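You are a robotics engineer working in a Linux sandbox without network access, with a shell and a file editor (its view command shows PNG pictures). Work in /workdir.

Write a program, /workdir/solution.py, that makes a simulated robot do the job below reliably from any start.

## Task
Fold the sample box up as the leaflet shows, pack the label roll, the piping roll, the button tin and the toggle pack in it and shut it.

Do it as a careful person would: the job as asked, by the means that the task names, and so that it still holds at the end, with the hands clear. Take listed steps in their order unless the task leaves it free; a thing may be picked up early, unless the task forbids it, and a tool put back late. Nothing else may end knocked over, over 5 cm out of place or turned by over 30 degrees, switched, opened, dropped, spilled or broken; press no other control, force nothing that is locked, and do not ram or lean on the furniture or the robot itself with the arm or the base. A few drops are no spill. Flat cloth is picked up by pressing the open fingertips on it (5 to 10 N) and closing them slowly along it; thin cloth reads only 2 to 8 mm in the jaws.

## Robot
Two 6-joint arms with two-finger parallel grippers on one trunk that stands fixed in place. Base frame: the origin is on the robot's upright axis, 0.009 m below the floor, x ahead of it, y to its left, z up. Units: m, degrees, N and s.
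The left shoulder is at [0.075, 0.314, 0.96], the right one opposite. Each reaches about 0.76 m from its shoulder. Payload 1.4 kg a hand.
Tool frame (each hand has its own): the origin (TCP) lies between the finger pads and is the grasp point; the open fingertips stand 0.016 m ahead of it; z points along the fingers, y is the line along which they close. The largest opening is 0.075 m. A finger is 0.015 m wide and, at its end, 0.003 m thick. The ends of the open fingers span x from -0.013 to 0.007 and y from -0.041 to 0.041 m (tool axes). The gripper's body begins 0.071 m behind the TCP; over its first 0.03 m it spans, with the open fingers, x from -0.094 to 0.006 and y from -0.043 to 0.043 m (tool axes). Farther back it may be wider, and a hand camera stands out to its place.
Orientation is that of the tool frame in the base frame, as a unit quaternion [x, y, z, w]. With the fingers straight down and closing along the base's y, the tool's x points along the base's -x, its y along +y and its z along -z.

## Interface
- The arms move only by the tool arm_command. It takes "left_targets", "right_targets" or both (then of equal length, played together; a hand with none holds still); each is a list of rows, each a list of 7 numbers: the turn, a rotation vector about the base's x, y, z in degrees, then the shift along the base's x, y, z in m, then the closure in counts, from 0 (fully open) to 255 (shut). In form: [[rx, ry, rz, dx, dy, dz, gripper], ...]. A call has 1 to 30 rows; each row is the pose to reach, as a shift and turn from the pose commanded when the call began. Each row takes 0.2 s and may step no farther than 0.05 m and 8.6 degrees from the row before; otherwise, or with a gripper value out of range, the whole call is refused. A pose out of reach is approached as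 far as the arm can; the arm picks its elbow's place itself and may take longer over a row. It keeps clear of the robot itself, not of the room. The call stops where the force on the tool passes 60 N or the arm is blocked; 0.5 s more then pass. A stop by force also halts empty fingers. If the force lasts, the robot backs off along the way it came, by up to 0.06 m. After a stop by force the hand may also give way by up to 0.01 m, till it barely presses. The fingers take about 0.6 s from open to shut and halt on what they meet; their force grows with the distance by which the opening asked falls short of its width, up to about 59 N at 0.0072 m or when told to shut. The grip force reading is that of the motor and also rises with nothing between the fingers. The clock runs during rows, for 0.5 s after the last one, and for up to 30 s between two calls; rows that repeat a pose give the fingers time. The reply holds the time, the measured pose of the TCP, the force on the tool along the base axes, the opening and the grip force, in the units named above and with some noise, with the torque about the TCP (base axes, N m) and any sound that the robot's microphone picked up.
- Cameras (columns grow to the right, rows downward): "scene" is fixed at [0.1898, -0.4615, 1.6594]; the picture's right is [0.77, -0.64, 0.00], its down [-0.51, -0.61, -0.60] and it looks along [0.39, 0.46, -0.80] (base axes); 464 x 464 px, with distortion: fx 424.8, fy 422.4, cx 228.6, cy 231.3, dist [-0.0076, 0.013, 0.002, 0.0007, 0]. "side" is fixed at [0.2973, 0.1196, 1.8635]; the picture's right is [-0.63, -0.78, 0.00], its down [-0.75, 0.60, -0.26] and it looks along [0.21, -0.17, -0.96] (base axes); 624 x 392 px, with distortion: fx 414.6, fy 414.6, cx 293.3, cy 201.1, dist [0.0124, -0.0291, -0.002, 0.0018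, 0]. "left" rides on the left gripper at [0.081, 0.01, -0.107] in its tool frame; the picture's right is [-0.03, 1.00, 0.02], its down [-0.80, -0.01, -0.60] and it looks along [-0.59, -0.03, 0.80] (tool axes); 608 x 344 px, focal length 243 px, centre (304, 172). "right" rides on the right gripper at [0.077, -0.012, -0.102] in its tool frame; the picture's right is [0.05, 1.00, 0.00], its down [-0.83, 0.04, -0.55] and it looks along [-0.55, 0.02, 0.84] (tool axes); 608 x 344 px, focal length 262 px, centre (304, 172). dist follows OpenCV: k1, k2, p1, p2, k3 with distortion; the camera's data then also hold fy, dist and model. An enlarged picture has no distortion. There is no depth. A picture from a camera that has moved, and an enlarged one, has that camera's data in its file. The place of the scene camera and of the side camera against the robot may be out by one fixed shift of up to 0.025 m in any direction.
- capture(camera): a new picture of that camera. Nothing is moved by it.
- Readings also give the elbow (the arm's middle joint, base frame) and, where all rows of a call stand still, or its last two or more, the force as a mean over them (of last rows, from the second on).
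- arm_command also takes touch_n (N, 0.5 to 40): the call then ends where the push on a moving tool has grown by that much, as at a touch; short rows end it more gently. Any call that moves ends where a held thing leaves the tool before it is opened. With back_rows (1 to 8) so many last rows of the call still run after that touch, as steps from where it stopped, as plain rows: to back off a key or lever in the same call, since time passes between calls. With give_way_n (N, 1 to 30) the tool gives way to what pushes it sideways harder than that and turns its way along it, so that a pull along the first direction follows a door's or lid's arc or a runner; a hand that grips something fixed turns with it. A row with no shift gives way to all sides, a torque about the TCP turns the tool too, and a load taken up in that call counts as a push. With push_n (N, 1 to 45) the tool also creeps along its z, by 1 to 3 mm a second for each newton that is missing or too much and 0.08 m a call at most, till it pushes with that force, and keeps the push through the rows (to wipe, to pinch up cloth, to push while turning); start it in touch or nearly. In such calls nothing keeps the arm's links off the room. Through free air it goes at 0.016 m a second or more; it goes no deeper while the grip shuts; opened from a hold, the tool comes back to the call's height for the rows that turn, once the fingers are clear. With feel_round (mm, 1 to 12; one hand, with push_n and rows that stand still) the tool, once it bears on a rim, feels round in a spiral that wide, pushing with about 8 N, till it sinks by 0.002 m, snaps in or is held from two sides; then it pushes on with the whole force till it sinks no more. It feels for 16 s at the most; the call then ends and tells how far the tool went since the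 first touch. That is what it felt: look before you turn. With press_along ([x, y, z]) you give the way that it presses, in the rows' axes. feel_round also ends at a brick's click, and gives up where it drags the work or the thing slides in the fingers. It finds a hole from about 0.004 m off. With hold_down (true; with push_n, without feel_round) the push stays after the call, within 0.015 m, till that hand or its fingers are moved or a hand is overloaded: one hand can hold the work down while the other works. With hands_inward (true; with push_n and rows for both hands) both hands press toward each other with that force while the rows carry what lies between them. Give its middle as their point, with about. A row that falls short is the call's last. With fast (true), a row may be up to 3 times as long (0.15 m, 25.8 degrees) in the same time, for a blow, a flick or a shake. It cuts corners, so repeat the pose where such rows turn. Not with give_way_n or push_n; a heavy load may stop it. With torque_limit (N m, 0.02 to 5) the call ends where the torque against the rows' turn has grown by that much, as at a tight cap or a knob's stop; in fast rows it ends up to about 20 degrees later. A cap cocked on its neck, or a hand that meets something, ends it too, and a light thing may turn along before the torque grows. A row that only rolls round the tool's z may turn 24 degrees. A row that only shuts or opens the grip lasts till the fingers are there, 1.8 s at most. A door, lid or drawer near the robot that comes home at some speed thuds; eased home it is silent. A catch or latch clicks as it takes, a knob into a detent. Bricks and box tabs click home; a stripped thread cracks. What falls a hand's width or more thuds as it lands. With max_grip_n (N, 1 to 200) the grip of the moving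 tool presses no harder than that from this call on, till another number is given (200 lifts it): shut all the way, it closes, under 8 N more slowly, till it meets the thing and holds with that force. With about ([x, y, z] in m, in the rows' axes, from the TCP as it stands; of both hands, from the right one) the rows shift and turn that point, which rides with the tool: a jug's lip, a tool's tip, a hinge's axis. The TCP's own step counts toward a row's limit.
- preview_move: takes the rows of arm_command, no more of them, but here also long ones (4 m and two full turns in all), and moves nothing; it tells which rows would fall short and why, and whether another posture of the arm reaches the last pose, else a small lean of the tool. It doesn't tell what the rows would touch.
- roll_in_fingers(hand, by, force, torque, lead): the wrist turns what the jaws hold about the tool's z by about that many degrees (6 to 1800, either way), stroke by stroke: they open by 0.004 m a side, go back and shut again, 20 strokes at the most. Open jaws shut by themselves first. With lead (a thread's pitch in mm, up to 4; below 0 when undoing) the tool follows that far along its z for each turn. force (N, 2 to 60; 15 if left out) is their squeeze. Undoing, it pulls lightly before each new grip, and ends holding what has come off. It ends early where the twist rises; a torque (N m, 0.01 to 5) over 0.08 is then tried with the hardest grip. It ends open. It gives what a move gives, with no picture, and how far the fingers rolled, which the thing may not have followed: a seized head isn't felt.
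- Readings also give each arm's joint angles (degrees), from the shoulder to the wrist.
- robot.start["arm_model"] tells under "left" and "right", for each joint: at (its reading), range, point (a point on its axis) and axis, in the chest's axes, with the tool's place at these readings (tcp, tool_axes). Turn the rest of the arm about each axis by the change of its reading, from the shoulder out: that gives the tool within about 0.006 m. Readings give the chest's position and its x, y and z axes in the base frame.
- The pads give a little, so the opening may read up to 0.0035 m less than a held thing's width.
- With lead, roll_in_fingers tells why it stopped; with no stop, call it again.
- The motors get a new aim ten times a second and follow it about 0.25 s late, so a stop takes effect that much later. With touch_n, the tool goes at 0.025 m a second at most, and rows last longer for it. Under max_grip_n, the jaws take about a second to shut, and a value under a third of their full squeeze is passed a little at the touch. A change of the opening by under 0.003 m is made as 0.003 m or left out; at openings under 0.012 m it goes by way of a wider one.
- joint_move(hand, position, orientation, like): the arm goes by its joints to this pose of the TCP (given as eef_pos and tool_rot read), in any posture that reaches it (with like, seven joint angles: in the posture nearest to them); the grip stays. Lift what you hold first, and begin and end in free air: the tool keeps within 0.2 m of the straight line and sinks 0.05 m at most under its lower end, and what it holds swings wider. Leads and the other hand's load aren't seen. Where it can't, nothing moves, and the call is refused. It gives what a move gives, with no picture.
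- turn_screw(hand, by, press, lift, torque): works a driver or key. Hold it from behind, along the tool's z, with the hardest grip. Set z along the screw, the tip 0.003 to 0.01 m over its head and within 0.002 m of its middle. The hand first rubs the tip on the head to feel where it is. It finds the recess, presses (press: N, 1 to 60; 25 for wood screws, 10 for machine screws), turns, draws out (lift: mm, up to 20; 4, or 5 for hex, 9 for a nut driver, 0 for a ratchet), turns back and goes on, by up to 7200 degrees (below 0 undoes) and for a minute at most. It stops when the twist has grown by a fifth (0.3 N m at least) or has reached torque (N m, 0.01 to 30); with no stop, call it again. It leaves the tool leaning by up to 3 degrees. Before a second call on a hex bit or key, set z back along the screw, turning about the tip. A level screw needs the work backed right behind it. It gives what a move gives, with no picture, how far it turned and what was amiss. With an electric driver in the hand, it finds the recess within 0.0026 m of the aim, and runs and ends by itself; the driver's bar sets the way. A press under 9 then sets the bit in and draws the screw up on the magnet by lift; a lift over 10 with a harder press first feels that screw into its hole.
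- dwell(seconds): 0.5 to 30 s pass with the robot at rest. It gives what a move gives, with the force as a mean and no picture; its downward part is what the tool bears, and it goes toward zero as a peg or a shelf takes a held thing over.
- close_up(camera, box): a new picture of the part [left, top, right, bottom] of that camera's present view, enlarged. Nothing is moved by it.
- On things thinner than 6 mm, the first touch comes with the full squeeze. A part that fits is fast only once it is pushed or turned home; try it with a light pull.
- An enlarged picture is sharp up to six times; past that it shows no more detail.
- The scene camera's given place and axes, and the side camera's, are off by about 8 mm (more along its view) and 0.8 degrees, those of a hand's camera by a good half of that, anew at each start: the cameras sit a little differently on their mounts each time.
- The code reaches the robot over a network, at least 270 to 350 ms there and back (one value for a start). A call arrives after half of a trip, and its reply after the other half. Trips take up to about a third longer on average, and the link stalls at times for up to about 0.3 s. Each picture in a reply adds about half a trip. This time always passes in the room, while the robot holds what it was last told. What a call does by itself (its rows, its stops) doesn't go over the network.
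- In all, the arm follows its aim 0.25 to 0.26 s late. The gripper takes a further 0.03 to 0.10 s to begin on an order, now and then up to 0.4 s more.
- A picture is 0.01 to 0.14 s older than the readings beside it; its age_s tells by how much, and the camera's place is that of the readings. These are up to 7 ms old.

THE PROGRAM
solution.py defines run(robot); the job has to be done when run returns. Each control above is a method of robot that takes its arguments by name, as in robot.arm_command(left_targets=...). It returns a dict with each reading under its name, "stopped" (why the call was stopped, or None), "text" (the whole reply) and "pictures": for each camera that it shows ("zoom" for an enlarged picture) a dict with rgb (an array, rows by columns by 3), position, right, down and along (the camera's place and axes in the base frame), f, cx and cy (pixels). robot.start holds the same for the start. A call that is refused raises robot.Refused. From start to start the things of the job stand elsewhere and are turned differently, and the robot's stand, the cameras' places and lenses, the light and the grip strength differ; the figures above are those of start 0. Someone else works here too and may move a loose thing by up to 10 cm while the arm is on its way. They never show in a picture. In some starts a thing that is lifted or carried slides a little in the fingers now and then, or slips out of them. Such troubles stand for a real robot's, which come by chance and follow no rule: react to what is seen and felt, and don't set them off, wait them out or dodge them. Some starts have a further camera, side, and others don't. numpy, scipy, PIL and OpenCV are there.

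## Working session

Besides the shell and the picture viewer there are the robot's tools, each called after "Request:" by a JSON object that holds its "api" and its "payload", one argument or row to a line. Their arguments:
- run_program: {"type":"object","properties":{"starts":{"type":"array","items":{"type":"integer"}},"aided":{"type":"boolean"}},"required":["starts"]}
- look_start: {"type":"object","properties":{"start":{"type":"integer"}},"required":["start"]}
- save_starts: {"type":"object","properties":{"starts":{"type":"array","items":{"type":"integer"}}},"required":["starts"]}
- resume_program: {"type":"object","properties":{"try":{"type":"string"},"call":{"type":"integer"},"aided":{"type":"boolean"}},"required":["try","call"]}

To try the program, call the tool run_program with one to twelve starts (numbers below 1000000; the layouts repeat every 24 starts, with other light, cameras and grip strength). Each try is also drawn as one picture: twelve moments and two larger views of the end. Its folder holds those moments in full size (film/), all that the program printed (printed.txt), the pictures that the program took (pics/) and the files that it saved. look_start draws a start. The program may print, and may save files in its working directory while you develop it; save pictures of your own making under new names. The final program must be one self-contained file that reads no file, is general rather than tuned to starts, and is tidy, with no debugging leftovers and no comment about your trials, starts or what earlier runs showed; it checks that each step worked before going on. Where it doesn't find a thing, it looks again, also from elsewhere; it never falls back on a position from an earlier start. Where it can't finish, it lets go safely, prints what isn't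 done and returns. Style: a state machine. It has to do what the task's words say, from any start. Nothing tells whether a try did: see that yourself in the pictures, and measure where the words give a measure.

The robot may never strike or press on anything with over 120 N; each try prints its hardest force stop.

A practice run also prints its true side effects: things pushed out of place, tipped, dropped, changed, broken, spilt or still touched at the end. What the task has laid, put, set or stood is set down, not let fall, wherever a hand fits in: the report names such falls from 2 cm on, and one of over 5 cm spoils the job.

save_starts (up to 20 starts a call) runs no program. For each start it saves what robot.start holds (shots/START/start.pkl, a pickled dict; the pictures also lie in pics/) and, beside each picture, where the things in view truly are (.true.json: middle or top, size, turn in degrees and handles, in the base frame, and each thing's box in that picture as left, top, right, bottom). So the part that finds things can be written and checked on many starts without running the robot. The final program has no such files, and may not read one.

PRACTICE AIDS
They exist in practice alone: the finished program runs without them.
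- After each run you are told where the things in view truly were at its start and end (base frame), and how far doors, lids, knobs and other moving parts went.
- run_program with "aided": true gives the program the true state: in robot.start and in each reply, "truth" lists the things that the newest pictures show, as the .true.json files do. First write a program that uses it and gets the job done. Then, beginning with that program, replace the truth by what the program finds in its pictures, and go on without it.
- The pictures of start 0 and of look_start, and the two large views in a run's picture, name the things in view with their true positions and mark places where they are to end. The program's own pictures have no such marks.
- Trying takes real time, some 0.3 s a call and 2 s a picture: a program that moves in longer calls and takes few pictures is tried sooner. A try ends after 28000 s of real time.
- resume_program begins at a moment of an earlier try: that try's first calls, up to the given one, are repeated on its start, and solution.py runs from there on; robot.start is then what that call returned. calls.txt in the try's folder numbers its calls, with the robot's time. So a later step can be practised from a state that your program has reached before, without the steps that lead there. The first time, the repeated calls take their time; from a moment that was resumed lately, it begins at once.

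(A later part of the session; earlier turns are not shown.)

```bash
cd /workdir && cat dev/xstroke.py; cat src/z_dev.py | head -120; nproc; free -g
```

```text
def xstroke(self,hand,stance,dip=DIP,inset=8,grip=18,shove=4,press=36,stops=(0,3,6,9,12,15,18,24),order=4,per=2,name=''):
    arms,belief,fold=self.arms,self.belief,stance[0];panel=PANELS[fold];wide=panel.length+inset+8;log=D.log;D.log=open('/dev/null','w')
    self.visit_alone(hand,crease_vantage(*stance,0))
    def at(roll,gap=wide,force=0): return crease_way(*stance,inset,roll,gap,force,shove*(force==press))
    def ins():
        T=inv(belief.box)@arms.here(hand).tool;return (panel.hinge-apply(T,vec(4,stance[1]*arms.gap(hand)/2,16)))@panel.outward,np.degrees(np.arcsin(-stance[1]*T[2,1]))
    def st(): return 'i%.0f r%.1f g%.1f/%.0f a%.1f'%(*ins(),arms.gap(hand),arms.reply[hand+'_finger_force'],D.truth[fold]['now'])
    self.work({hand:[raised(at(0),h) for h in(60,12)]});self.work({hand:[at(dip+1),at(dip+1,wide,4)]},step=6)
    inset=ins()[0];gap=panel.length+inset;self.work({hand:[at(dip,wide,press)]});out=[st()]
    w=lambda r:at(r,gap,press)._replace(gap=panel.length-order)
    self.work({hand:[w(dip)]},rest=4,max_grip_n=grip);out.append(st());last=dip
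    for r in stops:
        self.work({hand:[w(x) for x in np.linspace(last,r,int(np.ceil((r-last)/per))+1)[1:]]});last=r;out.append(st())
        if arms.reply[hand+'_finger_force']<2: break
    ok=D.truth[fold]['now']>18
    self.work({hand:[*[at(last,*s) for s in np.linspace((gap,press-1),(WIDE,15),7)],at(last-4,WIDE),raised(at(0,WIDE),60),crease_vantage(*stance,0)]},max_grip_n=200)
    belief.loosen(4,2);self.look(hand);D.log=log;print('X',name,' | '.join(out),'rest',D.truth[fold]['now'],file=log);return ok
def xrun(self):
    for v in CFG['variants']:
        if xstroke(self,CFG['hand'],CFG['stance'],name=str(v),**v): break
Job.xrun=xrun
import sys,pickle,time
from PIL import Image
np.set_printoptions(precision=1,suppress=True,linewidth=220)
class D: q=0;n=0;truth={};seen={};last={};job=None;clock=0
def short(n): return ''.join(w[0] for w in n.split())
def note(r):
    D.seen={t['name'].replace('sample box ','').replace('lid flap','flap').replace('lid wing','wing'):t for t in r.get('truth',[])};D.truth.update(D.seen);D.clock=r.get('clock',D.clock)
def true_box():
    T=D.seen if 'sample box' in D.seen else D.truth
    if 'sample box' not in T: return None
    a=[(0,0)];b=[T['sample box']['centre'][:2]]
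    for n in('left side','right side','front wall','back wall'):
        if n in T: a.append(PANELS[n].hinge[:2]);b.append(T[n]['pivot'][:2])
    a=np.array(a)@[1,1j];b=np.array(b)@[1,1j]*1000;k=np.sum((b-b.mean())*np.conj(a-a.mean()))+3000*np.exp(1j*np.radians(T['sample box']['yaw']));k/=abs(k);c=b.mean()-k*a.mean()
    return vec(c.real,c.imag,T['sample box']['centre'][2]*1000,np.degrees(np.angle(k)))
def changes():
    out=[]
    for n,t in sorted(D.seen.items()):
        if 'now' in t and abs(t['now']-D.last.get(n,0))>1.4: out.append('%s=%.0f'%(short(n),t['now']));D.last[n]=t['now']
    b=true_box()
    if b is not None:
        b=np.r_[b,D.truth['sample box'].get('tilt',0)]
        if abs(b-D.last.get('box',0)).max()>1.9: out.append('box%s'%np.round(b).astype(int));D.last['box']=b
    return ' '.join(out)
def where():
    f=sys._getframe(2)
    while f and (not isinstance(f.f_locals.get('self'),Bench) or f.f_code.co_name=='work'): f=f.f_back
    return '%s:%d'%(f.f_code.co_name,f.f_lineno-f.f_code.co_firstlineno) if f else ''
_call=Arms.call
def call(self,control,**k):
    D.n+=1;r=_call(self,control,**k);note(r)
    if control=='capture':
        p=r['pictures'][k['camera']]
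        pickle.dump(dict(p=p,hand=k['camera'],tool=self.read(k['camera']) if k['camera'] in SIDE else None,gap={h:self.gap(h) for h in SIDE},truth=D.truth,box=true_box(),mean=self.belief.mean,cov=self.belief.cov),open('%03d.pkl'%D.n,'wb'));Image.fromarray(p['rgb']).save('%03d.png'%D.n);return r
    ex=[l[:170] for l in r['text'].split('\n') if not l.startswith(('left_','right_','chest','clock','left joints','right joints','stops so far','stopped'))]
    hs=[]
    for h in SIDE:
        if h+'_targets' in k:
            B=self.belief.box;pt=self.aim[h].point.copy();pt[1]=np.sign(pt[1])*self.gap(h)/2;p=apply(inv(B)@self.here(h).tool,pt)
            if where()[:9]=='tip_front' and pt[1]>5: hs.append(str(np.round(apply(inv(B)@self.here(h).tool,pt*[1,-1,1])).astype(int)))
            if p[2]<100: hs.append('%s%s g%.0f/%.0f'%(h[0],np.round(p).astype(int),self.gap(h),r[h+'_finger_force'])+(' F%s'%np.round(B[:3,:3].T@self.aim[h].push).astype(int) if norm(self.aim[h].push)>.5 else ''))
    print(D.n,where(),*hs,'|',changes(),*([str(r['stopped']).replace('stopped in ','').replace('the held thing ','')[:70]] if r['stopped'] else []),*ex,file=D.log)
    return r
Arms.call=call
_refine=OutlineFit.refine
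def refine(self,s):
    r=_refine(self,s);D.q=max(D.q,r[0]);return r
OutlineFit.refine=refine
_see=Belief.see_box
def see(self,view,search=False):
    D.q=0;t=time.process_time();tip=lambda:apply(inv(self.box)@self.true_pose(view.hand,view.tool),TIP);a=tip();ok=_see(self,view,search);b=true_box()
    e=['%s%+.0f'%(short(n),self.angle(n)-D.seen[n]['now']) for n in FOLDS if n in D.seen and abs(self.angle(n)-D.seen[n]['now'])>2.5]
    if b is None: e=['%s=%.0f'%(short(n),self.angle(n)) for n in FOLDS if abs(self.angle(n)-D.last.get(n,0))>2];D.last.update({n:self.angle(n) for n in FOLDS if abs(self.angle(n)-D.last.get(n,0))>2})
    print(D.n,'SEE' if ok else 'MISS',view.hand[0],'search'*search,'q%.2f'%D.q,'moved',np.round(tip()-a).astype(int),'err' if b is not None else 'box',np.round(self.mean[:4] if b is None else wrap(self.mean[:4]-b)).astype(int),*e,file=D.log);return ok
Belief.see_box=see
_tips=Belief.see_fingertips
def tips(self,view,gap):
    ok=_tips(self,view,gap);print(D.n,'TIPS',ok,self.mean[self.mount[view.hand]],file=D.log);return ok
Belief.see_fingertips=tips
_sight=sight
def sight(b,views,thing,*a):
    r=_sight(b,views,thing,*a);t=D.truth.get(thing);print(D.n,'SIGHT',thing,'%.2f'%r.likeness,r.place,'' if not t else r.place-1000*vec(*t['centre'][:2]),file=D.log);return r
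_bring=Bench.bring
def bring(self,needs,usual):
    r=_bring(self,needs,usual);print(D.n,'BRING',r,self.belief.mean[[0,1,3]].round(),*[h[0]+str([int(self.ease(h,t,self.belief.box)) for t in ts]).replace(' ','') for h,ts in needs.items() if h in SIDE],'all %.0f'%self.ease_of(needs),'crowd %.0f'%self.crowding(self.belief.mean[[0,1,3]]),file=D.log);return r
Bench.bring=bring
_crease=Job.crease
def crease(self,hand,stance,furthest):
    f=stance[0];a=self.belief.angle(f);print(D.n,'STROKE',hand,*stance,'%.0f'%a,file=D.log);_crease(self,hand,stance,furthest)
    D.idle=0 if self.belief.angle(f)>max(a+2,8) else getattr(D,'idle',0)+1
    if D.idle>=CFG.get('idle',4): raise KeyError('no progress')
Job.crease=crease
def plain(o):
    if isinstance(o,(Job,Belief,Arms,Desk)): return ('obj',type(o).__name__,{k:plain(v) for k,v in o.__dict__.items() if k!='robot' and not(k=='belief' and isinstance(o,Arms))})
    if isinstance(o,(Way,Sighting)): return ('nt',type(o).__name__,list(o))
    if type(o) is dict: return {k:plain(v) for k,v in o.items()}
    return o
def rich(o):
    if type(o) is tuple and len(o)==3 and type(o[0]) is str and o[0]=='obj': r=object.__new__(globals()[o[1]]);r.__dict__.update(rich(o[2]));return r
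    if type(o) is tuple and len(o)==3 and type(o[0]) is str and o[0]=='nt': return globals()[o[1]](*o[2])
    if type(o) is dict: return {k:rich(v) for k,v in o.items()}
    return o
def run(robot):
    import traceback
    D.log=open('log.txt','w',1);cfg=dict(CFG);state=cfg.get('state','survey');job=Job(robot)
    if robot.start['clock']>0:
        j,state,D.n,D.truth,D.last=min((pickle.load(open('/workdir/runs/'+f,'rb')) for f in cfg['resume'].split()),key=lambda s:abs(rich(s[0]).arms.reply['clock']-robot.start['clock'])+1000*sum(norm(vec(*rich(s[0]).arms.reply[h+'_eef_pos'])-robot.start[h+'_eef_pos']) for h in SIDE if h+'_eef_pos' in robot.start));j=rich(j);job.arms.__dict__.update(j.__dict__.pop('arms').__dict__);job.__dict__.update(j.__dict__);job.arms.belief=job.belief;job.arms.reply=robot.start;state=cfg.get('state',state)
    note(robot.start);D.job=job;fails=0;count=Counter();upset=cfg.get('upset',False)
    for tick in range(cfg.get('ticks',150)):
        pickle.dump((plain(job),state,D.n,D.truth,D.last),open('state%d'%D.n,'wb'));print('==',state,D.n,'t%.0f'%D.clock,file=D.log)
        count[state]+=1
        if state is None or state==cfg.get('until') or count[state]>{'shut':6,'raise_back':8,'pack':12}.get(state,40): break
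        try:
            if upset: job.recover()
            upset=False;state=getattr(job,state)()
        except (Trouble,robot.Refused) as e:
            print('TROUBLE',e,file=D.log);fails+=1;upset=True
            if fails>cfg.get('fails',0): break
        except Exception: traceback.print_exc(file=D.log);break
    else: pickle.dump((plain(job),state,D.n,D.truth,D.last),open('state%d'%D.n,'wb'));print('== end',state,D.n,file=D.log)
    if state is None: job.let_go()
def snap(job,name,centre=ZERO):
    r=job.arms.robot;ims=[]
    for cam in('scene','side'):
        try: p=r.capture(camera=cam)['pictures'][cam]
        except Exception: continue
        d=apply(job.belief.box,centre)/1000-p['position'];u,v=[p['f']*(d@p[k])/(d@p['along'])+p[c] for k,c in(('right','cx'),('down','cy'))]
        ims.append(cv2.resize(r.close_up(camera=cam,box=[int(u-55),int(v-55),int(u+55),int(v+55)])['pictures']['zoom']['rgb'],(608,608)));D.n+=2
    top=np.hstack((ims*2)[:2]);D.n+=2
    Image.fromarray(np.vstack([top,np.hstack([r.capture(camera=h)['pictures'][h]['rgb'] for h in SIDE])])).save(name+'.png')
2
               total        used        free      shared  buff/cache   available
Mem:               3           0           3           0           0           3
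Swap:              0           0           0
```

```bash
cd /workdir && for r in 111 112 114; do grep -h '^X' runs/${r}_start4/log.txt | cut -c1-420; done; ./sm 115
```

```text
X {} i7 r-2.7 g55.0/0 a0.1 | i6 r-2.9 g45.5/15 a0.2 | i6 r-0.1 g44.2/14 a3.9 | i-0 r3.6 g37.6/16 a7.9 | i0 r6.3 g37.2/13 a9.6 | i1 r8.9 g34.1/0 a1.0 rest 1.0
X {'dip': -6} i3 r-3.3 g54.8/0 a1.0 | i-1 r-3.6 g39.7/10 a1.1 | i-2 r0.4 g36.5/10 a4.6 | i-2 r3.4 g34.3/0 a0.9 rest 0.3
X {'dip': -6, 'grip': 24, 'shove': 7} i5 r-3.6 g54.7/0 a0.3 | i-1 r-3.8 g37.8/12 a0.1 | i1 r0.1 g37.6/11 a4.1 | i1 r2.7 g37.4/10 a6.9 | i1 r5.1 g37.4/10 a8.8 | i2 r8.0 g34.7/0 a1.1 rest 1.1
X {'inset': 13, 'order': -3} i11 r-2.6 g59.9/0 a0.1 | i10 r-2.7 g49.4/16 a0.1 | i9 r0.2 g47.0/14 a3.9 | i6 r3.1 g44.2/12 a7.5 | i7 r5.9 g43.9/11 a9.9 | i7 r8.7 g41.2/0 a0.6 rest 0.6
X {'inset': 18, 'order': -8} i17 r-2.3 g65.0/0 a0.6 | i15 r-2.4 g54.5/14 a0.6 | i14 r-0.0 g53.0/14 a4.1 | i12 r3.5 g49.8/13 a9.1 | i13 r5.8 g49.6/12 a12.4 | i13 r8.5 g49.4/11 a15.8 | i13 r11.5 g46.6/0 a1.4 rest 1.4
X {'inset': 13, 'order': -3, 'shove': 8} i15 r-2.8 g60.6/0 a1.4 | i12 r-2.8 g51.0/14 a1.4 | i13 r-0.2 g50.3/16 a5.1 | i13 r2.2 g50.2/15 a8.4 | i13 r5.0 g49.4/15 a12.3 | i11 r8.3 g46.6/13 a16.4 | i10 r10.9 g44.9/12 a19.4 | i9 r14.1 g44.6/10 a23.3 | i9 r17.0 g44.3/8 a26.9 | i10 r23.4 g43.4/4 a34.1 rest 11.7
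X {'inset': 20, 'order': -7, 'shove': 8, 'stops': (4,)} i20 r-2.6 g66.8/0 a0.1 | i17 r-2.7 g55.4/14 a0.1 | i18 r3.3 g54.2/16 a9.0 rest 0.8
X {'inset': 20, 'order': -7, 'shove': 8, 'stops': (8,)} i21 r-2.5 g67.0/0 a0.8 | i18 r-2.7 g56.6/15 a0.8 | i19 r7.1 g54.4/13 a15.8 rest 1.2
X {'inset': 20, 'order': -7, 'shove': 8, 'stops': (8,), 'per': 0.7} i22 r-2.5 g67.3/0 a1.2 | i19 r-2.6 g58.2/15 a1.2 | i19 r7.2 g55.0/13 a16.5 rest 2.1
X {'inset': 20, 'order': -7, 'shove': 4} i19 r-2.2 g67.0/0 a2.1 | i17 r-2.4 g56.8/13 a2.1 | i15 r0.5 g54.1/14 a6.4 | i12 r3.9 g49.6/13 a11.2 | i11 r6.7 g48.5/11 a15.0 | i11 r8.9 g48.2/10 a18.1 | i12 r11.4 g48.1/8 a21.3 | i12 r14.7 g47.8/6 a26.0 | i13 r17.5 g47.3/4 a29.9 | i13 r22.8 g46.6/0 a36.7 rest 13.4
115_start4 |wings@318 l:rw0 -0 6 9 21 46 l:lw0 1 7 9 7 9 19 43 miss432 miss432 |flap@432 l:f8 -0 3 10 21 47 |raise_back@485 |pack@528 t1638
```

```bash
cd /workdir && ./build "ticks=200,fails=4,idle=9" && echo ok
```

```text
ok
```

Request:
{"api": "run_program", "payload": {
  "starts": [25,27,28,55,33,34],
  "aided": true
}}

```text
start 25: the program ran to its end; ended at 1623 s after 568 calls; force stops 0; side effects: trim toggles broken; picture: runs/116_start25/film.png
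truly, at the start (base frame, m): sample box middle [0.499, 0.02, 0.744], turned 130.0 degrees; label roll middle [0.508, -0.382, 0.753]; sample box inside top [0.498, 0.019, 0.746], turned 130.0 degrees; piping roll middle [0.294, 0.119, 0.752]; button tin middle [0.308, -0.298, 0.753], turned -124.0 degrees; toggle pack middle [0.474, 0.224, 0.753], turned 146.0 degrees; sample box lid flap middle [0.292, -0.154, 0.744], turned to 0.0 degrees (shut 90.0, open 0.0); sample box lid middle [0.358, -0.099, 0.744], turned to 0.0 degrees (shut 90.0, open 0.0); sample box right back ear middle [0.356, 0.043, 0.744], turned to 0.0 degrees (shut 90.0, open 0.0); sample box right lid wing middle [0.291, -0.025, 0.744], turned to 0.0 degrees (shut 90.0, open 0.0); sample box right side middle [0.428, 0.104, 0.744], turned to 0.0 degrees (shut 90.0, open 0.0); sample box left lid wing middle [0.42, -0.177, 0.744], turned to 0.0 degrees (shut 90.0, open 0.0); sample box back wall middle [0.427, -0.041, 0.744], turned to -0.0 degrees (shut 90.0, open 0.0); sample box left back ear middle [0.498, -0.125, 0.744], turned to 0.0 degrees (shut 90.0, open 0.0); sample box right front ear middle [0.503, 0.167, 0.744], turned to -0.0 degrees (shut 90.0, open 0.0); sample box front wall middle [0.572, 0.082, 0.744], turned to -0.0 degrees (shut 90.0, open 0.0)
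truly, at the end (base frame, m): sample box middle [0.401, -0.057, 0.744], turned 0.0 degrees; label roll middle [0.366, -0.077, 0.756]; sample box inside top [0.401, -0.055, 0.746], turned 0.0 degrees; piping roll middle [0.432, -0.024, 0.755]; button tin middle [0.438, -0.076, 0.756], turned -37.0 degrees; toggle pack middle [0.363, -0.016, 0.756], turned 173.0 degrees; sample box left front ear middle [0.344, -0.125, 0.768], turned to 89.6 degrees (shut 90.0, open 0.0); sample box wall top middle [0.401, -0.125, 0.792], turned to 86.1 degrees (shut 90.0, open 0.0); sample box front wall middle [0.401, -0.129, 0.768], turned to 89.4 degrees (shut 90.0, open 0.0); sample box inner wall middle [0.401, -0.122, 0.769], turned to 93.0 degrees (shut 90.0, open 0.0); sample box lid flap middle [0.401, -0.117, 0.772], turned to 86.9 degrees (shut 90.0, open 0.0); sample box right front ear middle [0.458, -0.125, 0.767], turned to 89.6 degrees (shut 90.0, open 0.0); sample box left side middle [0.315, -0.057, 0.768], turned to 90.1 degrees (shut 90.0, open 0.0); sample box left lid wing middle [0.322, -0.053, 0.774], turned to 99.4 degrees (shut 90.0, open 0.0); sample box lid middle [0.401, -0.05, 0.791], turned to 92.7 degrees (shut 90.0, open 0.0); sample box left back ear middle [0.341, 0.012, 0.768], turned to 89.4 degrees (shut 90.0, open 0.0)
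truly, parts that move: sample box lid flap turns from 90 (shut) to 0 (open) degrees: 0 at the start, 0 to 114.7 on the way, 86.9 at the end; sample box lid turns from 90 (shut) to 0 (open) degrees: 0 at the start, -0.1 to 92.7 on the way, 92.7 at the end; sample box right back ear turns from 90 (shut) to 0 (open) degrees: 0 at the start, -10.1 to 154.5 on the way, 89.4 at the end; sample box right lid wing turns from 90 (shut) to 0 (open) degrees: 0 at the start, 0 to 167.7 on the way, 98.7 at the end; sample box right side turns from 90 (shut) to 0 (open) degrees: 0 at the start, 0 to 139.3 on the way, 90.7 at the end; sample box left lid wing turns from 90 (shut) to 0 (open) degrees: 0 at the start, 0 to 169 on the way, 99.4 at the end; sample box back wall turns from 90 (shut) to 0 (open) degrees: -0 at the start, -0.9 to 90.6 on the way, 87.4 at the end; sample box left back ear turns from 90 (shut) to 0 (open) degrees: 0 at the start, -14.2 to 154.4 on the way, 89.4 at the end

start 27: the program ran to its end; ended at 1613 s after 568 calls; force stops 0; side effects: none; picture: runs/116_start27/film.png
truly, at the start (base frame, m): sample box middle [0.417, -0.001, 0.735], turned 137.0 degrees; label roll middle [0.392, 0.244, 0.743]; sample box inside top [0.416, -0.002, 0.737], turned 137.0 degrees; piping roll middle [0.238, 0.158, 0.743]; button tin middle [0.611, -0.267, 0.744], turned -94.0 degrees; toggle pack middle [0.538, -0.157, 0.744], turned 81.0 degrees; sample box right front ear middle [0.404, 0.145, 0.735], turned to -0.0 degrees (shut 90.0, open 0.0); sample box right side middle [0.337, 0.075, 0.735], turned to 0.0 degrees (shut 90.0, open 0.0); sample box front wall middle [0.483, 0.068, 0.735], turned to -0.0 degrees (shut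 90.0, open 0.0); sample box wall top middle [0.501, 0.088, 0.735], turned to -0.0 degrees (shut 90.0, open 0.0); sample box inner wall middle [0.52, 0.107, 0.735], turned to 0.0 degrees (shut 90.0, open 0.0); sample box right back ear middle [0.272, 0.006, 0.735], turned to 0.0 degrees (shut 90.0, open 0.0); sample box back wall middle [0.352, -0.07, 0.735], turned to -0.0 degrees (shut 90.0, open 0.0); sample box left front ear middle [0.564, -0.006, 0.735], turned to -0.0 degrees (shut 90.0, open 0.0); sample box right lid wing middle [0.215, -0.069, 0.735], turned to 0.0 degrees (shut 90.0, open 0.0); sample box left side middle [0.497, -0.077, 0.735], turned to 0.0 degrees (shut 90.0, open 0.0)
truly, at the end (base frame, m): sample box middle [0.398, -0.056, 0.735], turned 0.0 degrees; label roll middle [0.43, -0.025, 0.746]; sample box inside top [0.398, -0.054, 0.737], turned 0.0 degrees; piping roll middle [0.358, -0.025, 0.746]; button tin middle [0.365, -0.077, 0.747], turned -7.0 degrees; toggle pack middle [0.43, -0.079, 0.747], turned 179.0 degrees; sample box left front ear middle [0.34, -0.124, 0.759], turned to 89.6 degrees (shut 90.0, open 0.0); sample box wall top middle [0.398, -0.124, 0.782], turned to 86.5 degrees (shut 90.0, open 0.0); sample box front wall middle [0.398, -0.128, 0.759], turned to 89.4 degrees (shut 90.0, open 0.0); sample box inner wall middle [0.398, -0.12, 0.759], turned to 92.6 degrees (shut 90.0, open 0.0); sample box lid flap middle [0.398, -0.116, 0.763], turned to 86.8 degrees (shut 90.0, open 0.0); sample box right front ear middle [0.455, -0.124, 0.758], turned to 89.6 degrees (shut 90.0, open 0.0); sample box left side middle [0.311, -0.055, 0.759], turned to 89.7 degrees (shut 90.0, open 0.0); sample box left lid wing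 middle [0.319, -0.051, 0.764], turned to 99.1 degrees (shut 90.0, open 0.0); sample box lid middle [0.398, -0.049, 0.782], turned to 92.8 degrees (shut 90.0, open 0.0); sample box left back ear middle [0.338, 0.013, 0.759], turned to 89.4 degrees (shut 90.0, open 0.0)
truly, parts that move: sample box right front ear turns from 90 (shut) to 0 (open) degrees: -0 at the start, -18.5 to 148 on the way, 89.6 at the end; sample box right side turns from 90 (shut) to 0 (open) degrees: 0 at the start, 0 to 142.7 on the way, 90.3 at the end; sample box front wall turns from 90 (shut) to 0 (open) degrees: -0 at the start, -0 to 91 on the way, 89.4 at the end; sample box wall top turns from 90 (shut) to 0 (open) degrees: -0 at the start, -0 to 97.5 on the way, 86.5 at the end; sample box inner wall turns from 90 (shut) to 0 (open) degrees: 0 at the start, 0 to 107.2 on the way, 92.6 at the end; sample box right back ear turns from 90 (shut) to 0 (open) degrees: 0 at the start, -18.5 to 155.1 on the way, 89.4 at the end; sample box back wall turns from 90 (shut) to 0 (open) degrees: -0 at the start, -0.9 to 90.7 on the way, 87.4 at the end; sample box left front ear turns from 90 (shut) to 0 (open) degrees: -0 at the start, -19.4 to 148.7 on the way, 89.6 at the end

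start 28: the program ran to its end; ended at 1586 s after 557 calls; force stops 0; side effects: none; picture: runs/116_start28/film.png
truly, at the start (base frame, m): sample box middle [0.449, 0.05, 0.732], turned -105.0 degrees; label roll middle [0.387, -0.375, 0.741]; sample box inside top [0.451, 0.049, 0.734], turned -105.0 degrees; piping roll middle [0.368, -0.205, 0.741]; button tin middle [0.266, 0.217, 0.741], turned 17.0 degrees; toggle pack middle [0.411, 0.26, 0.741], turned 160.0 degrees; sample box left front ear middle [0.383, 0.181, 0.732], turned to -0.0 degrees (shut 90.0, open 0.0); sample box front wall middle [0.357, 0.074, 0.732], turned to -0.0 degrees (shut 90.0, open 0.0); sample box wall top middle [0.331, 0.081, 0.732], turned to -0.0 degrees (shut 90.0, open 0.0); sample box inner wall middle [0.305, 0.088, 0.732], turned to 0.0 degrees (shut 90.0, open 0.0); sample box left side middle [0.477, 0.156, 0.732], turned to 0.0 degrees (shut 90.0, open 0.0); sample box right front ear middle [0.326, -0.031, 0.732], turned to -0.0 degrees (shut 90.0, open 0.0); sample box left back ear middle [0.569, 0.132, 0.732], turned to 0.0 degrees (shut 90.0, open 0.0); sample box right side middle [0.421, -0.057, 0.732], turned to 0.0 degrees (shut 90.0, open 0.0); sample box back wall middle [0.541, 0.025, 0.732], turned to -0.0 degrees (shut 90.0, open 0.0); sample box right back ear middle [0.512, -0.081, 0.732], turned to 0.0 degrees (shut 90.0, open 0.0)
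truly, at the end (base frame, m): sample box middle [0.403, -0.052, 0.732], turned 0.0 degrees; label roll middle [0.368, -0.071, 0.744]; sample box inside top [0.403, -0.051, 0.734], turned 0.0 degrees; piping roll middle [0.441, -0.067, 0.744]; button tin middle [0.438, -0.012, 0.744], turned 7.0 degrees; toggle pack middle [0.368, -0.01, 0.744], turned 173.0 degrees; sample box left front ear middle [0.346, -0.121, 0.756], turned to 89.6 degrees (shut 90.0, open 0.0); sample box wall top middle [0.403, -0.121, 0.78], turned to 85.4 degrees (shut 90.0, open 0.0); sample box front wall middle [0.404, -0.124, 0.756], turned to 89.4 degrees (shut 90.0, open 0.0); sample box inner wall middle [0.403, -0.117, 0.757], turned to 93.7 degrees (shut 90.0, open 0.0); sample box lid flap middle [0.403, -0.112, 0.761], turned to 87.1 degrees (shut 90.0, open 0.0); sample box right front ear middle [0.461, -0.121, 0.756], turned to 89.6 degrees (shut 90.0, open 0.0); sample box left side middle [0.317, -0.052, 0.756], turned to 90.3 degrees (shut 90.0, open 0.0); sample box left lid wing middle [0.324, -0.048, 0.762], turned to 99.7 degrees (shut 90.0, open 0.0); sample box lid middle [0.403, -0.045, 0.78], turned to 92.4 degrees (shut 90.0, open 0.0); sample box left back ear middle [0.343, 0.016, 0.756], turned to 89.4 degrees (shut 90.0, open 0.0)
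truly, parts that move: sample box left front ear turns from 90 (shut) to 0 (open) degrees: -0 at the start, -17.1 to 150 on the way, 89.6 at the end; sample box front wall turns from 90 (shut) to 0 (open) degrees: -0 at the start, -0 to 91.3 on the way, 89.4 at the end; sample box wall top turns from 90 (shut) to 0 (open) degrees: -0 at the start, -0 to 97.4 on the way, 85.4 at the end; sample box inner wall turns from 90 (shut) to 0 (open) degrees: 0 at the start, 0 to 110.4 on the way, 93.7 at the end; sample box left side turns from 90 (shut) to 0 (open) degrees: 0 at the start, 0 to 142.2 on the way, 90.3 at the end; sample box right front ear turns from 90 (shut) to 0 (open) degrees: -0 at the start, -13.5 to 149.8 on the way, 89.6 at the end; sample box left back ear turns from 90 (shut) to 0 (open) degrees: 0 at the start, -17.1 to 153.4 on the way, 89.4 at the end; sample box right side turns from 90 (shut) to 0 (open) degrees: 0 at the start, 0 to 141 on the way, 90.6 at the end

start 55: the program ran to its end; ended at 1668 s after 598 calls; force stops 0; side effects: none; picture: runs/116_start55/film.png
truly, at the start (base frame, m): sample box middle [0.438, 0.131, 0.735], turned 104.0 degrees; label roll middle [0.278, -0.112, 0.743]; sample box inside top [0.436, 0.131, 0.736], turned 104.0 degrees; piping roll middle [0.493, -0.031, 0.743]; button tin middle [0.231, 0.362, 0.743], turned 156.0 degrees; toggle pack middle [0.462, 0.396, 0.743], turned -172.0 degrees; sample box left lid wing middle [0.279, -0.011, 0.735], turned to 0.0 degrees (shut 90.0, open 0.0); sample box right back ear middle [0.319, 0.215, 0.735], turned to 0.0 degrees (shut 90.0, open 0.0); sample box lid middle [0.258, 0.086, 0.735], turned to -0.0 degrees (shut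 90.0, open 0.0); sample box left back ear middle [0.372, 0.002, 0.735], turned to 0.0 degrees (shut 90.0, open 0.0); sample box lid flap middle [0.175, 0.066, 0.735], turned to -0.0 degrees (shut 90.0, open 0.0); sample box right side middle [0.411, 0.238, 0.735], turned to 0.0 degrees (shut 90.0, open 0.0); sample box right lid wing middle [0.231, 0.183, 0.735], turned to 0.0 degrees (shut 90.0, open 0.0); sample box back wall middle [0.345, 0.108, 0.735], turned to -0.0 degrees (shut 90.0, open 0.0); sample box right front ear middle [0.506, 0.261, 0.735], turned to -0.0 degrees (shut 90.0, open 0.0); sample box left side middle [0.464, 0.024, 0.735], turned to 0.0 degrees (shut 90.0, open 0.0)
truly, at the end (base frame, m): sample box middle [0.377, -0.064, 0.735], turned -1.0 degrees; label roll middle [0.414, -0.082, 0.746]; sample box inside top [0.377, -0.062, 0.736], turned -1.0 degrees; piping roll middle [0.343, -0.082, 0.746]; button tin middle [0.417, -0.033, 0.746], turned -15.0 degrees; sample box left front ear middle [0.319, -0.131, 0.758], turned to 89.6 degrees (shut 90.0, open 0.0); sample box wall top middle [0.377, -0.132, 0.782], turned to 86.3 degrees (shut 90.0, open 0.0); sample box front wall middle [0.377, -0.136, 0.758], turned to 89.4 degrees (shut 90.0, open 0.0); sample box inner wall middle [0.377, -0.128, 0.759], turned to 92.8 degrees (shut 90.0, open 0.0); sample box lid flap middle [0.377, -0.124, 0.762], turned to 86.7 degrees (shut 90.0, open 0.0); sample box right front ear middle [0.434, -0.133, 0.758], turned to 89.6 degrees (shut 90.0, open 0.0); sample box left side middle [0.291, -0.063, 0.758], turned to 89.9 degrees (shut 90.0, open 0.0); sample box left lid wing middle [0.298, -0.059, 0.764], turned to 99.1 degrees (shut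 90.0, open 0.0); sample box lid middle [0.378, -0.057, 0.781], turned to 92.9 degrees (shut 90.0, open 0.0); sample box right lid wing middle [0.458, -0.06, 0.764], turned to 96.3 degrees (shut 90.0, open 0.0); sample box left back ear middle [0.318, 0.005, 0.758], turned to 89.4 degrees (shut 90.0, open 0.0)
truly, parts that move: sample box left lid wing turns from 90 (shut) to 0 (open) degrees: 0 at the start, 0 to 168.2 on the way, 99.1 at the end; sample box right back ear turns from 90 (shut) to 0 (open) degrees: 0 at the start, -17.4 to 151.5 on the way, 89.4 at the end; sample box lid turns from 90 (shut) to 0 (open) degrees: -0 at the start, -0.1 to 92.9 on the way, 92.9 at the end; sample box left back ear turns from 90 (shut) to 0 (open) degrees: 0 at the start, -20.6 to 152.5 on the way, 89.4 at the end; sample box lid flap turns from 90 (shut) to 0 (open) degrees: -0 at the start, -0 to 112.9 on the way, 86.7 at the end; sample box right side turns from 90 (shut) to 0 (open) degrees: 0 at the start, 0 to 142.3 on the way, 89.8 at the end; sample box right lid wing turns from 90 (shut) to 0 (open) degrees: 0 at the start, 0 to 163.4 on the way, 96.3 at the end; sample box back wall turns from 90 (shut) to 0 (open) degrees: -0 at the start, -1 to 90.6 on the way, 87.4 at the end

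start 33: the program ran to its end; ended at 1657 s after 563 calls; force stops 0; side effects: none; picture: runs/116_start33/film.png
truly, at the start (base frame, m): sample box middle [0.41, 0.057, 0.75], turned -53.0 degrees; label roll middle [0.233, 0.354, 0.759]; sample box inside top [0.412, 0.058, 0.752], turned -53.0 degrees; piping roll middle [0.238, 0.169, 0.758]; button tin middle [0.323, -0.165, 0.758], turned 25.0 degrees; toggle pack middle [0.357, -0.281, 0.76], turned 160.0 degrees; sample box left side middle [0.344, 0.145, 0.75], turned to 0.0 degrees (shut 90.0, open 0.0); sample box inner wall middle [0.292, -0.033, 0.75], turned to 0.0 degrees (shut 90.0, open 0.0); sample box right front ear middle [0.399, -0.09, 0.75], turned to -0.0 degrees (shut 90.0, open 0.0); sample box wall top middle [0.313, -0.017, 0.75], turned to -0.0 degrees (shut 90.0, open 0.0); sample box left back ear middle [0.42, 0.201, 0.75], turned to 0.0 degrees (shut 90.0, open 0.0); sample box front wall middle [0.334, -0.001, 0.75], turned to -0.0 degrees (shut 90.0, open 0.0); sample box left front ear middle [0.266, 0.086, 0.75], turned to -0.0 degrees (shut 90.0, open 0.0); sample box left lid wing middle [0.5, 0.25, 0.75], turned to 0.0 degrees (shut 90.0, open 0.0); sample box right side middle [0.477, -0.031, 0.75], turned to 0.0 degrees (shut 90.0, open 0.0); sample box back wall middle [0.486, 0.114, 0.75], turned to -0.0 degrees (shut 90.0, open 0.0)
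truly, at the end (base frame, m): sample box middle [0.431, 0.008, 0.75], turned -51.0 degrees; label roll middle [0.476, 0.005, 0.762]; piping roll middle [0.423, 0.057, 0.761]; button tin middle [0.391, 0.023, 0.761], turned 35.0 degrees; toggle pack middle [0.429, -0.035, 0.763], turned -53.0 degrees; sample box left lid wing middle [0.482, 0.152, 0.85], turned to 99.3 degrees (shut 90.0, open 0.0); sample box right front ear middle [0.414, -0.079, 0.774], turned to 89.6 degrees (shut 90.0, open 0.0); sample box left side middle [0.376, 0.076, 0.774], turned to 89.0 degrees (shut 90.0, open 0.0); sample box wall top middle [0.377, -0.035, 0.798], turned to 87.0 degrees (shut 90.0, open 0.0); sample box left back ear middle [0.446, 0.098, 0.774], turned to 89.7 degrees (shut 90.0, open 0.0); sample box front wall middle [0.375, -0.037, 0.774], turned to 89.4 degrees (shut 90.0, open 0.0); sample box inner wall middle [0.38, -0.032, 0.775], turned to 92.1 degrees (shut 90.0, open 0.0); sample box right side middle [0.485, -0.059, 0.774], turned to 89.0 degrees (shut 90.0, open 0.0); sample box lid flap middle [0.563, 0.115, 0.908], turned to 69.6 degrees (shut 90.0, open 0.0); sample box lid middle [0.542, 0.098, 0.838], turned to 12.3 degrees (shut 90.0, open 0.0); sample box left front ear middle [0.341, 0.01, 0.774], turned to 89.6 degrees (shut 90.0, open 0.0)
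truly, parts that move: sample box left side turns from 90 (shut) to 0 (open) degrees: 0 at the start, 0 to 130 on the way, 89 at the end; sample box inner wall turns from 90 (shut) to 0 (open) degrees: 0 at the start, 0 to 99.8 on the way, 92.1 at the end; sample box right front ear turns from 90 (shut) to 0 (open) degrees: -0 at the start, -8.9 to 149.7 on the way, 89.6 at the end; sample box wall top turns from 90 (shut) to 0 (open) degrees: -0 at the start, -0 to 97.8 on the way, 87 at the end; sample box left back ear turns from 90 (shut) to 0 (open) degrees: 0 at the start, 0 to 153.4 on the way, 89.7 at the end; sample box front wall turns from 90 (shut) to 0 (open) degrees: -0 at the start, -0 to 91.3 on the way, 89.4 at the end; sample box left front ear turns from 90 (shut) to 0 (open) degrees: -0 at the start, -0 to 150.1 on the way, 89.6 at the end; sample box left lid wing turns from 90 (shut) to 0 (open) degrees: 0 at the start, 0 to 168.2 on the way, 99.3 at the end

start 34: the program ran to its end; ended at 988 s after 374 calls; force stops 0; side effects: none; picture: runs/116_start34/film.png
truly, at the start (base frame, m): sample box middle [0.397, 0.045, 0.732], turned -85.0 degrees; label roll middle [0.398, 0.234, 0.74]; sample box inside top [0.398, 0.045, 0.733], turned -85.0 degrees; piping roll middle [0.46, -0.33, 0.74]; button tin middle [0.245, 0.232, 0.74], turned 116.0 degrees; toggle pack middle [0.421, -0.2, 0.74], turned -164.0 degrees; sample box left front ear middle [0.29, 0.146, 0.732], turned to -0.0 degrees (shut 90.0, open 0.0); sample box right front ear middle [0.309, -0.073, 0.732], turned to -0.0 degrees (shut 90.0, open 0.0); sample box left side middle [0.387, 0.155, 0.732], turned to 0.0 degrees (shut 90.0, open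 0.0); sample box front wall middle [0.302, 0.036, 0.732], turned to -0.0 degrees (shut 90.0, open 0.0); sample box wall top middle [0.275, 0.034, 0.732], turned to -0.0 degrees (shut 90.0, open 0.0); sample box inner wall middle [0.249, 0.032, 0.732], turned to 0.0 degrees (shut 90.0, open 0.0); sample box right side middle [0.406, -0.065, 0.732], turned to 0.0 degrees (shut 90.0, open 0.0); sample box left back ear middle [0.481, 0.163, 0.732], turned to 0.0 degrees (shut 90.0, open 0.0); sample box back wall middle [0.492, 0.053, 0.732], turned to -0.0 degrees (shut 90.0, open 0.0); sample box right back ear middle [0.501, -0.056, 0.732], turned to 0.0 degrees (shut 90.0, open 0.0)
truly, at the end (base frame, m): sample box middle [0.375, 0.162, 0.732], turned -68.0 degrees; label roll middle [0.352, 0.287, 0.74]; sample box inside top [0.377, 0.163, 0.733], turned -68.0 degrees; piping roll middle [0.46, -0.33, 0.74]; button tin middle [0.309, 0.365, 0.74], turned -150.0 degrees; toggle pack middle [0.361, -0.297, 0.74], turned -179.0 degrees; sample box left side middle [0.341, 0.246, 0.755], turned to 80.5 degrees (shut 90.0, open 0.0); sample box left front ear middle [0.251, 0.209, 0.755], turned to -0.6 degrees (shut 90.0, open 0.0); sample box left back ear middle [0.429, 0.282, 0.755], turned to -0.6 degrees (shut 90.0, open 0.0); sample box left lid wing middle [0.512, 0.325, 0.732], turned to 0.1 degrees (shut 90.0, open 0.0); sample box front wall middle [0.287, 0.126, 0.732], turned to 0.2 degrees (shut 90.0, open 0.0); sample box back wall middle [0.464, 0.198, 0.732], turned to -0.2 degrees (shut 90.0, open 0.0); sample box wall top middle [0.262, 0.116, 0.732], turned to 0.0 degrees (shut 90.0, open 0.0); sample box inner wall middle [0.238, 0.106, 0.732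], turned to 0.0 degrees (shut 90.0, open 0.0); sample box lid middle [0.547, 0.232, 0.732], turned to 0.1 degrees (shut 90.0, open 0.0); sample box right side middle [0.41, 0.078, 0.755], turned to 79.7 degrees (shut 90.0, open 0.0)
truly, parts that move: sample box left front ear turns from 90 (shut) to 0 (open) degrees: -0 at the start, -5.2 to -0 on the way, -0.6 at the end; sample box right front ear turns from 90 (shut) to 0 (open) degrees: -0 at the start, -7.2 to -0 on the way, -0.2 at the end; sample box left side turns from 90 (shut) to 0 (open) degrees: 0 at the start, 0 to 137 on the way, 80.5 at the end; sample box front wall turns from 90 (shut) to 0 (open) degrees: -0 at the start, -0 to 0.2 on the way, 0.2 at the end; sample box wall top turns from 90 (shut) to 0 (open) degrees: -0 at the start, -0 to -0 on the way, 0 at the end; sample box inner wall turns from 90 (shut) to 0 (open) degrees: 0 at the start, 0 to 0 on the way, 0 at the end; sample box right side turns from 90 (shut) to 0 (open) degrees: 0 at the start, 0 to 138 on the way, 79.7 at the end; sample box left back ear turns from 90 (shut) to 0 (open) degrees: 0 at the start, -5.2 to 0 on the way, -0.6 at the end
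```

```bash
cd /workdir && ./sm 116
```

```text
116_start25 |survey@0 |clear_table@26 |sides@60 r:ls8 0 17 33 52 r:rs8 -0 16 32 52 |ears@133 |front@203 stop233 |wings@265 l:rw0 0 17 43 l:lw0 0 19 47 miss343 miss343 miss343 !(box is not where it was) |flap@354 l:f8 -0 18 43 |raise_back@388 miss431 |pack@431 |shut@510 miss523 |None@560 t1606
116_start27 |survey@0 |clear_table@26 |sides@71 r:rs8 0 17 35 55 l:ls8 0 18 36 56 |ears@146 |front@213 |wings@273 l:rw0 0 20 43 l:lw0 0 20 46 miss344 miss344 miss344 !(box is not where it was) |flap@355 l:f8 -0 21 47 |raise_back@389 miss432 |pack@432 miss458 |shut@511 |None@560 t1594
116_start28 |survey@0 |clear_table@26 |sides@60 l:ls16 -0 17 35 55 r:rs16 -0 17 36 60 |ears@133 stop154 |front@203 stop247 |wings@265 l:rw8 0 16 41 l:lw0 0 16 46 miss343 |flap@343 l:f8 -0 19 43 |raise_back@378 |pack@421 |shut@500 miss513 |None@549 t1568
116_start33 |survey@0 |clear_table@26 |sides@60 r:rs8 -1 17 37 56 l:ls8 0 17 38 |ears@135 |front@202 stop250 stop254 |wings@267 l:rw0 0 21 37 90 l:lw0 0 16 44 |flap@345 l:f8 0 19 44 |raise_back@380 miss422 |pack@423 !(an arm could not follow its path) !(toggle pack is not to be seen) !(toggle pack is not to be seen) !(toggle pack is not to be seen) !(toggle pack is not to be seen) t1616
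116_start34 |survey@0 |clear_table@26 |sides@60 l:ls8 0 18 25 35 51 l:rs24 -0 8 20 38 |ears@276 !(right hand cannot reach its work) !(an arm could not follow its path) !(right hand cannot reach its work) !(right hand cannot reach its work) !(right hand cannot reach its work) t972
116_start55 |survey@0 miss24 |clear_table@26 |sides@60 r:ls8 -0 16 33 51 r:rs16 0 r:rs8 19 r:rs16 36 r:rs8 59 |ears@152 |front@221 stop277 |wings@299 l:rw8 0 l:rw0 20 45 l:lw0 0 17 44 miss375 miss375 miss375 !(box is not where it was) |flap@386 l:f8 -0 17 44 |raise_back@419 |pack@462 |shut@541 miss554 |None@590 t1651
```

```bash
cd /workdir && cat rg; grep -n "toggle" runs/116_start25/log.txt | cut -c1-150; grep -n "pick\|put:" runs/116_start25/log.txt | cut -c1-140 | head -90 | awk 'NR<=0'; grep -n "heard\|crack" runs/116_start25/log.txt | cut -c1-220
```

```text
#!/bin/sh
# ./rg run start from to
N=3000 ./lg runs/$1_start$2 all | awk -v a=$3 -v b=$4 '($1+0>=a && $1+0<=b)' | sed 's/ moved / m/;s/ err / e/' | cut -c1-${W:-140} | head -${M:-60}; echo
34:26 SIGHT toggle pack 0.78 [466. 223.] [-8. -1.]
50:40 SIGHT toggle pack 0.67 [467. 222.] [-7. -2.]
59:49 SIGHT toggle pack 0.77 [464.2 360.1] [-6.8 -0.9]
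546:460 SIGHT toggle pack 0.75 [463.2 362.1] [-7.8  1.1]
558:472 SIGHT toggle pack 0.41 [408.3  44.7] [-5.7 -0.3]
305:261 lock_front:7 r[ 52 -64   5] g14/0 F[ 0  0 -3] | iw=93 wt=86 heard: click, click
548:462 pick:8 l[-241  275    0] g34/21 |  heard: crack
```

```bash
cd /workdir && ./rg 116 25 38 49; ./rg 116 25 458 472; for s in 27 28 33 34 55; do grep -A3 "SIGHT toggle" runs/116_start$s/log.txt | grep "pick:8" | cut -c1-60 | tr '\n' ' '; echo; done; grep -h -A6 "SIGHT toggle" runs/1[01]*/log.txt runs/09*/log.txt | grep "pick:\(8\|11\)" | sed 's/.* g/g/' | cut -c1-30| sort | uniq -c | sort -k1nr | head -30 | tr '\n' ' '
```

```text
40 SIGHT toggle pack 0.67 [467. 222.] [-7. -2.]
46 put:4 l[277 -198 -1] g38/6 F[0 0 -2]
47 put:6 l[277 -198 -2] g50/0 F[0 0 -2]
49 SIGHT toggle pack 0.77 [464.2 360.1] [-6.8 -0.9]

460 SIGHT toggle pack 0.75 [463.2 362.1] [-7.8 1.1]
462 pick:8 l[-241 275 0] g34/21 | heard: crack
467 SEE r q0.98 m[0 -1 0] e[-6 2 2 0]
469 put:4 l[-38 27 4] g33/5 F[0 0 -2]
470 put:6 l[-38 27 3] g44/0 F[0 0 -2]
472 SIGHT toggle pack 0.41 [408.3 44.7] [-5.7 -0.3]

41 pick:8 r[-195   30    1] g48/3 |  498 pick:8 r[ 231 -188    1] g44/6 |  
42 pick:8 l[-193  -88    2] g40/5 |  452 pick:8 l[-274  232    1] g40/4 |  
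489 pick:8 r[ 188 -231    3] g40/6 |  
30 pick:8 r[246   5   2] g39/7 |  
493 pick:8 l[-261  307   -1] g40/8 |  
     12 g40/7 |       11 g40/6 |        7 g42/7 |        7 g52/6 |        4 g22/5 |        4 g40/5 |        3 g18/5 |        3 g23/4 |        3 g38/5 |        3 g38/8 |        3 g39/6 |        3 g40/8 |        3 g41/7 |        3 g44/7 |        3 g46/5 |        2 g19/5 |        2 g20/6 |        2 g21/4 |        2 g36/6 |        2 g37/6 |        2 g38/4 |        2 g39/4 |        2 g39/7 |        2 g40/3 |        2 g40/4 |        2 g42/3 |        2 g42/6 |        2 g44/9 |        2 g52/8 |        1 g17/5 |  
```

```bash
cd /workdir && ls runs/116_start25 | grep -v "pkl\|png\|state" ; sed -n '41,44p;461,465p' runs/116_start25/calls.txt | cut -c1-260; sed -n '451,454p' runs/116_start28/calls.txt | cut -c1-200
```

```text
calls.txt
film
log.txt
pics
printed.txt
solution.py
41 129.9 s arm_command
42 133.3 s arm_command
43 134.5 s arm_command
44 135.6 s arm_command
461 1384.4 s arm_command
462 1388.5 s arm_command
463 1389.8 s arm_command
464 1390.9 s arm_command
465 1395.2 s arm_command
451 1343.1 s arm_command
452 1346.7 s arm_command
453 1347.9 s arm_command
454 1349.0 s arm_command
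```

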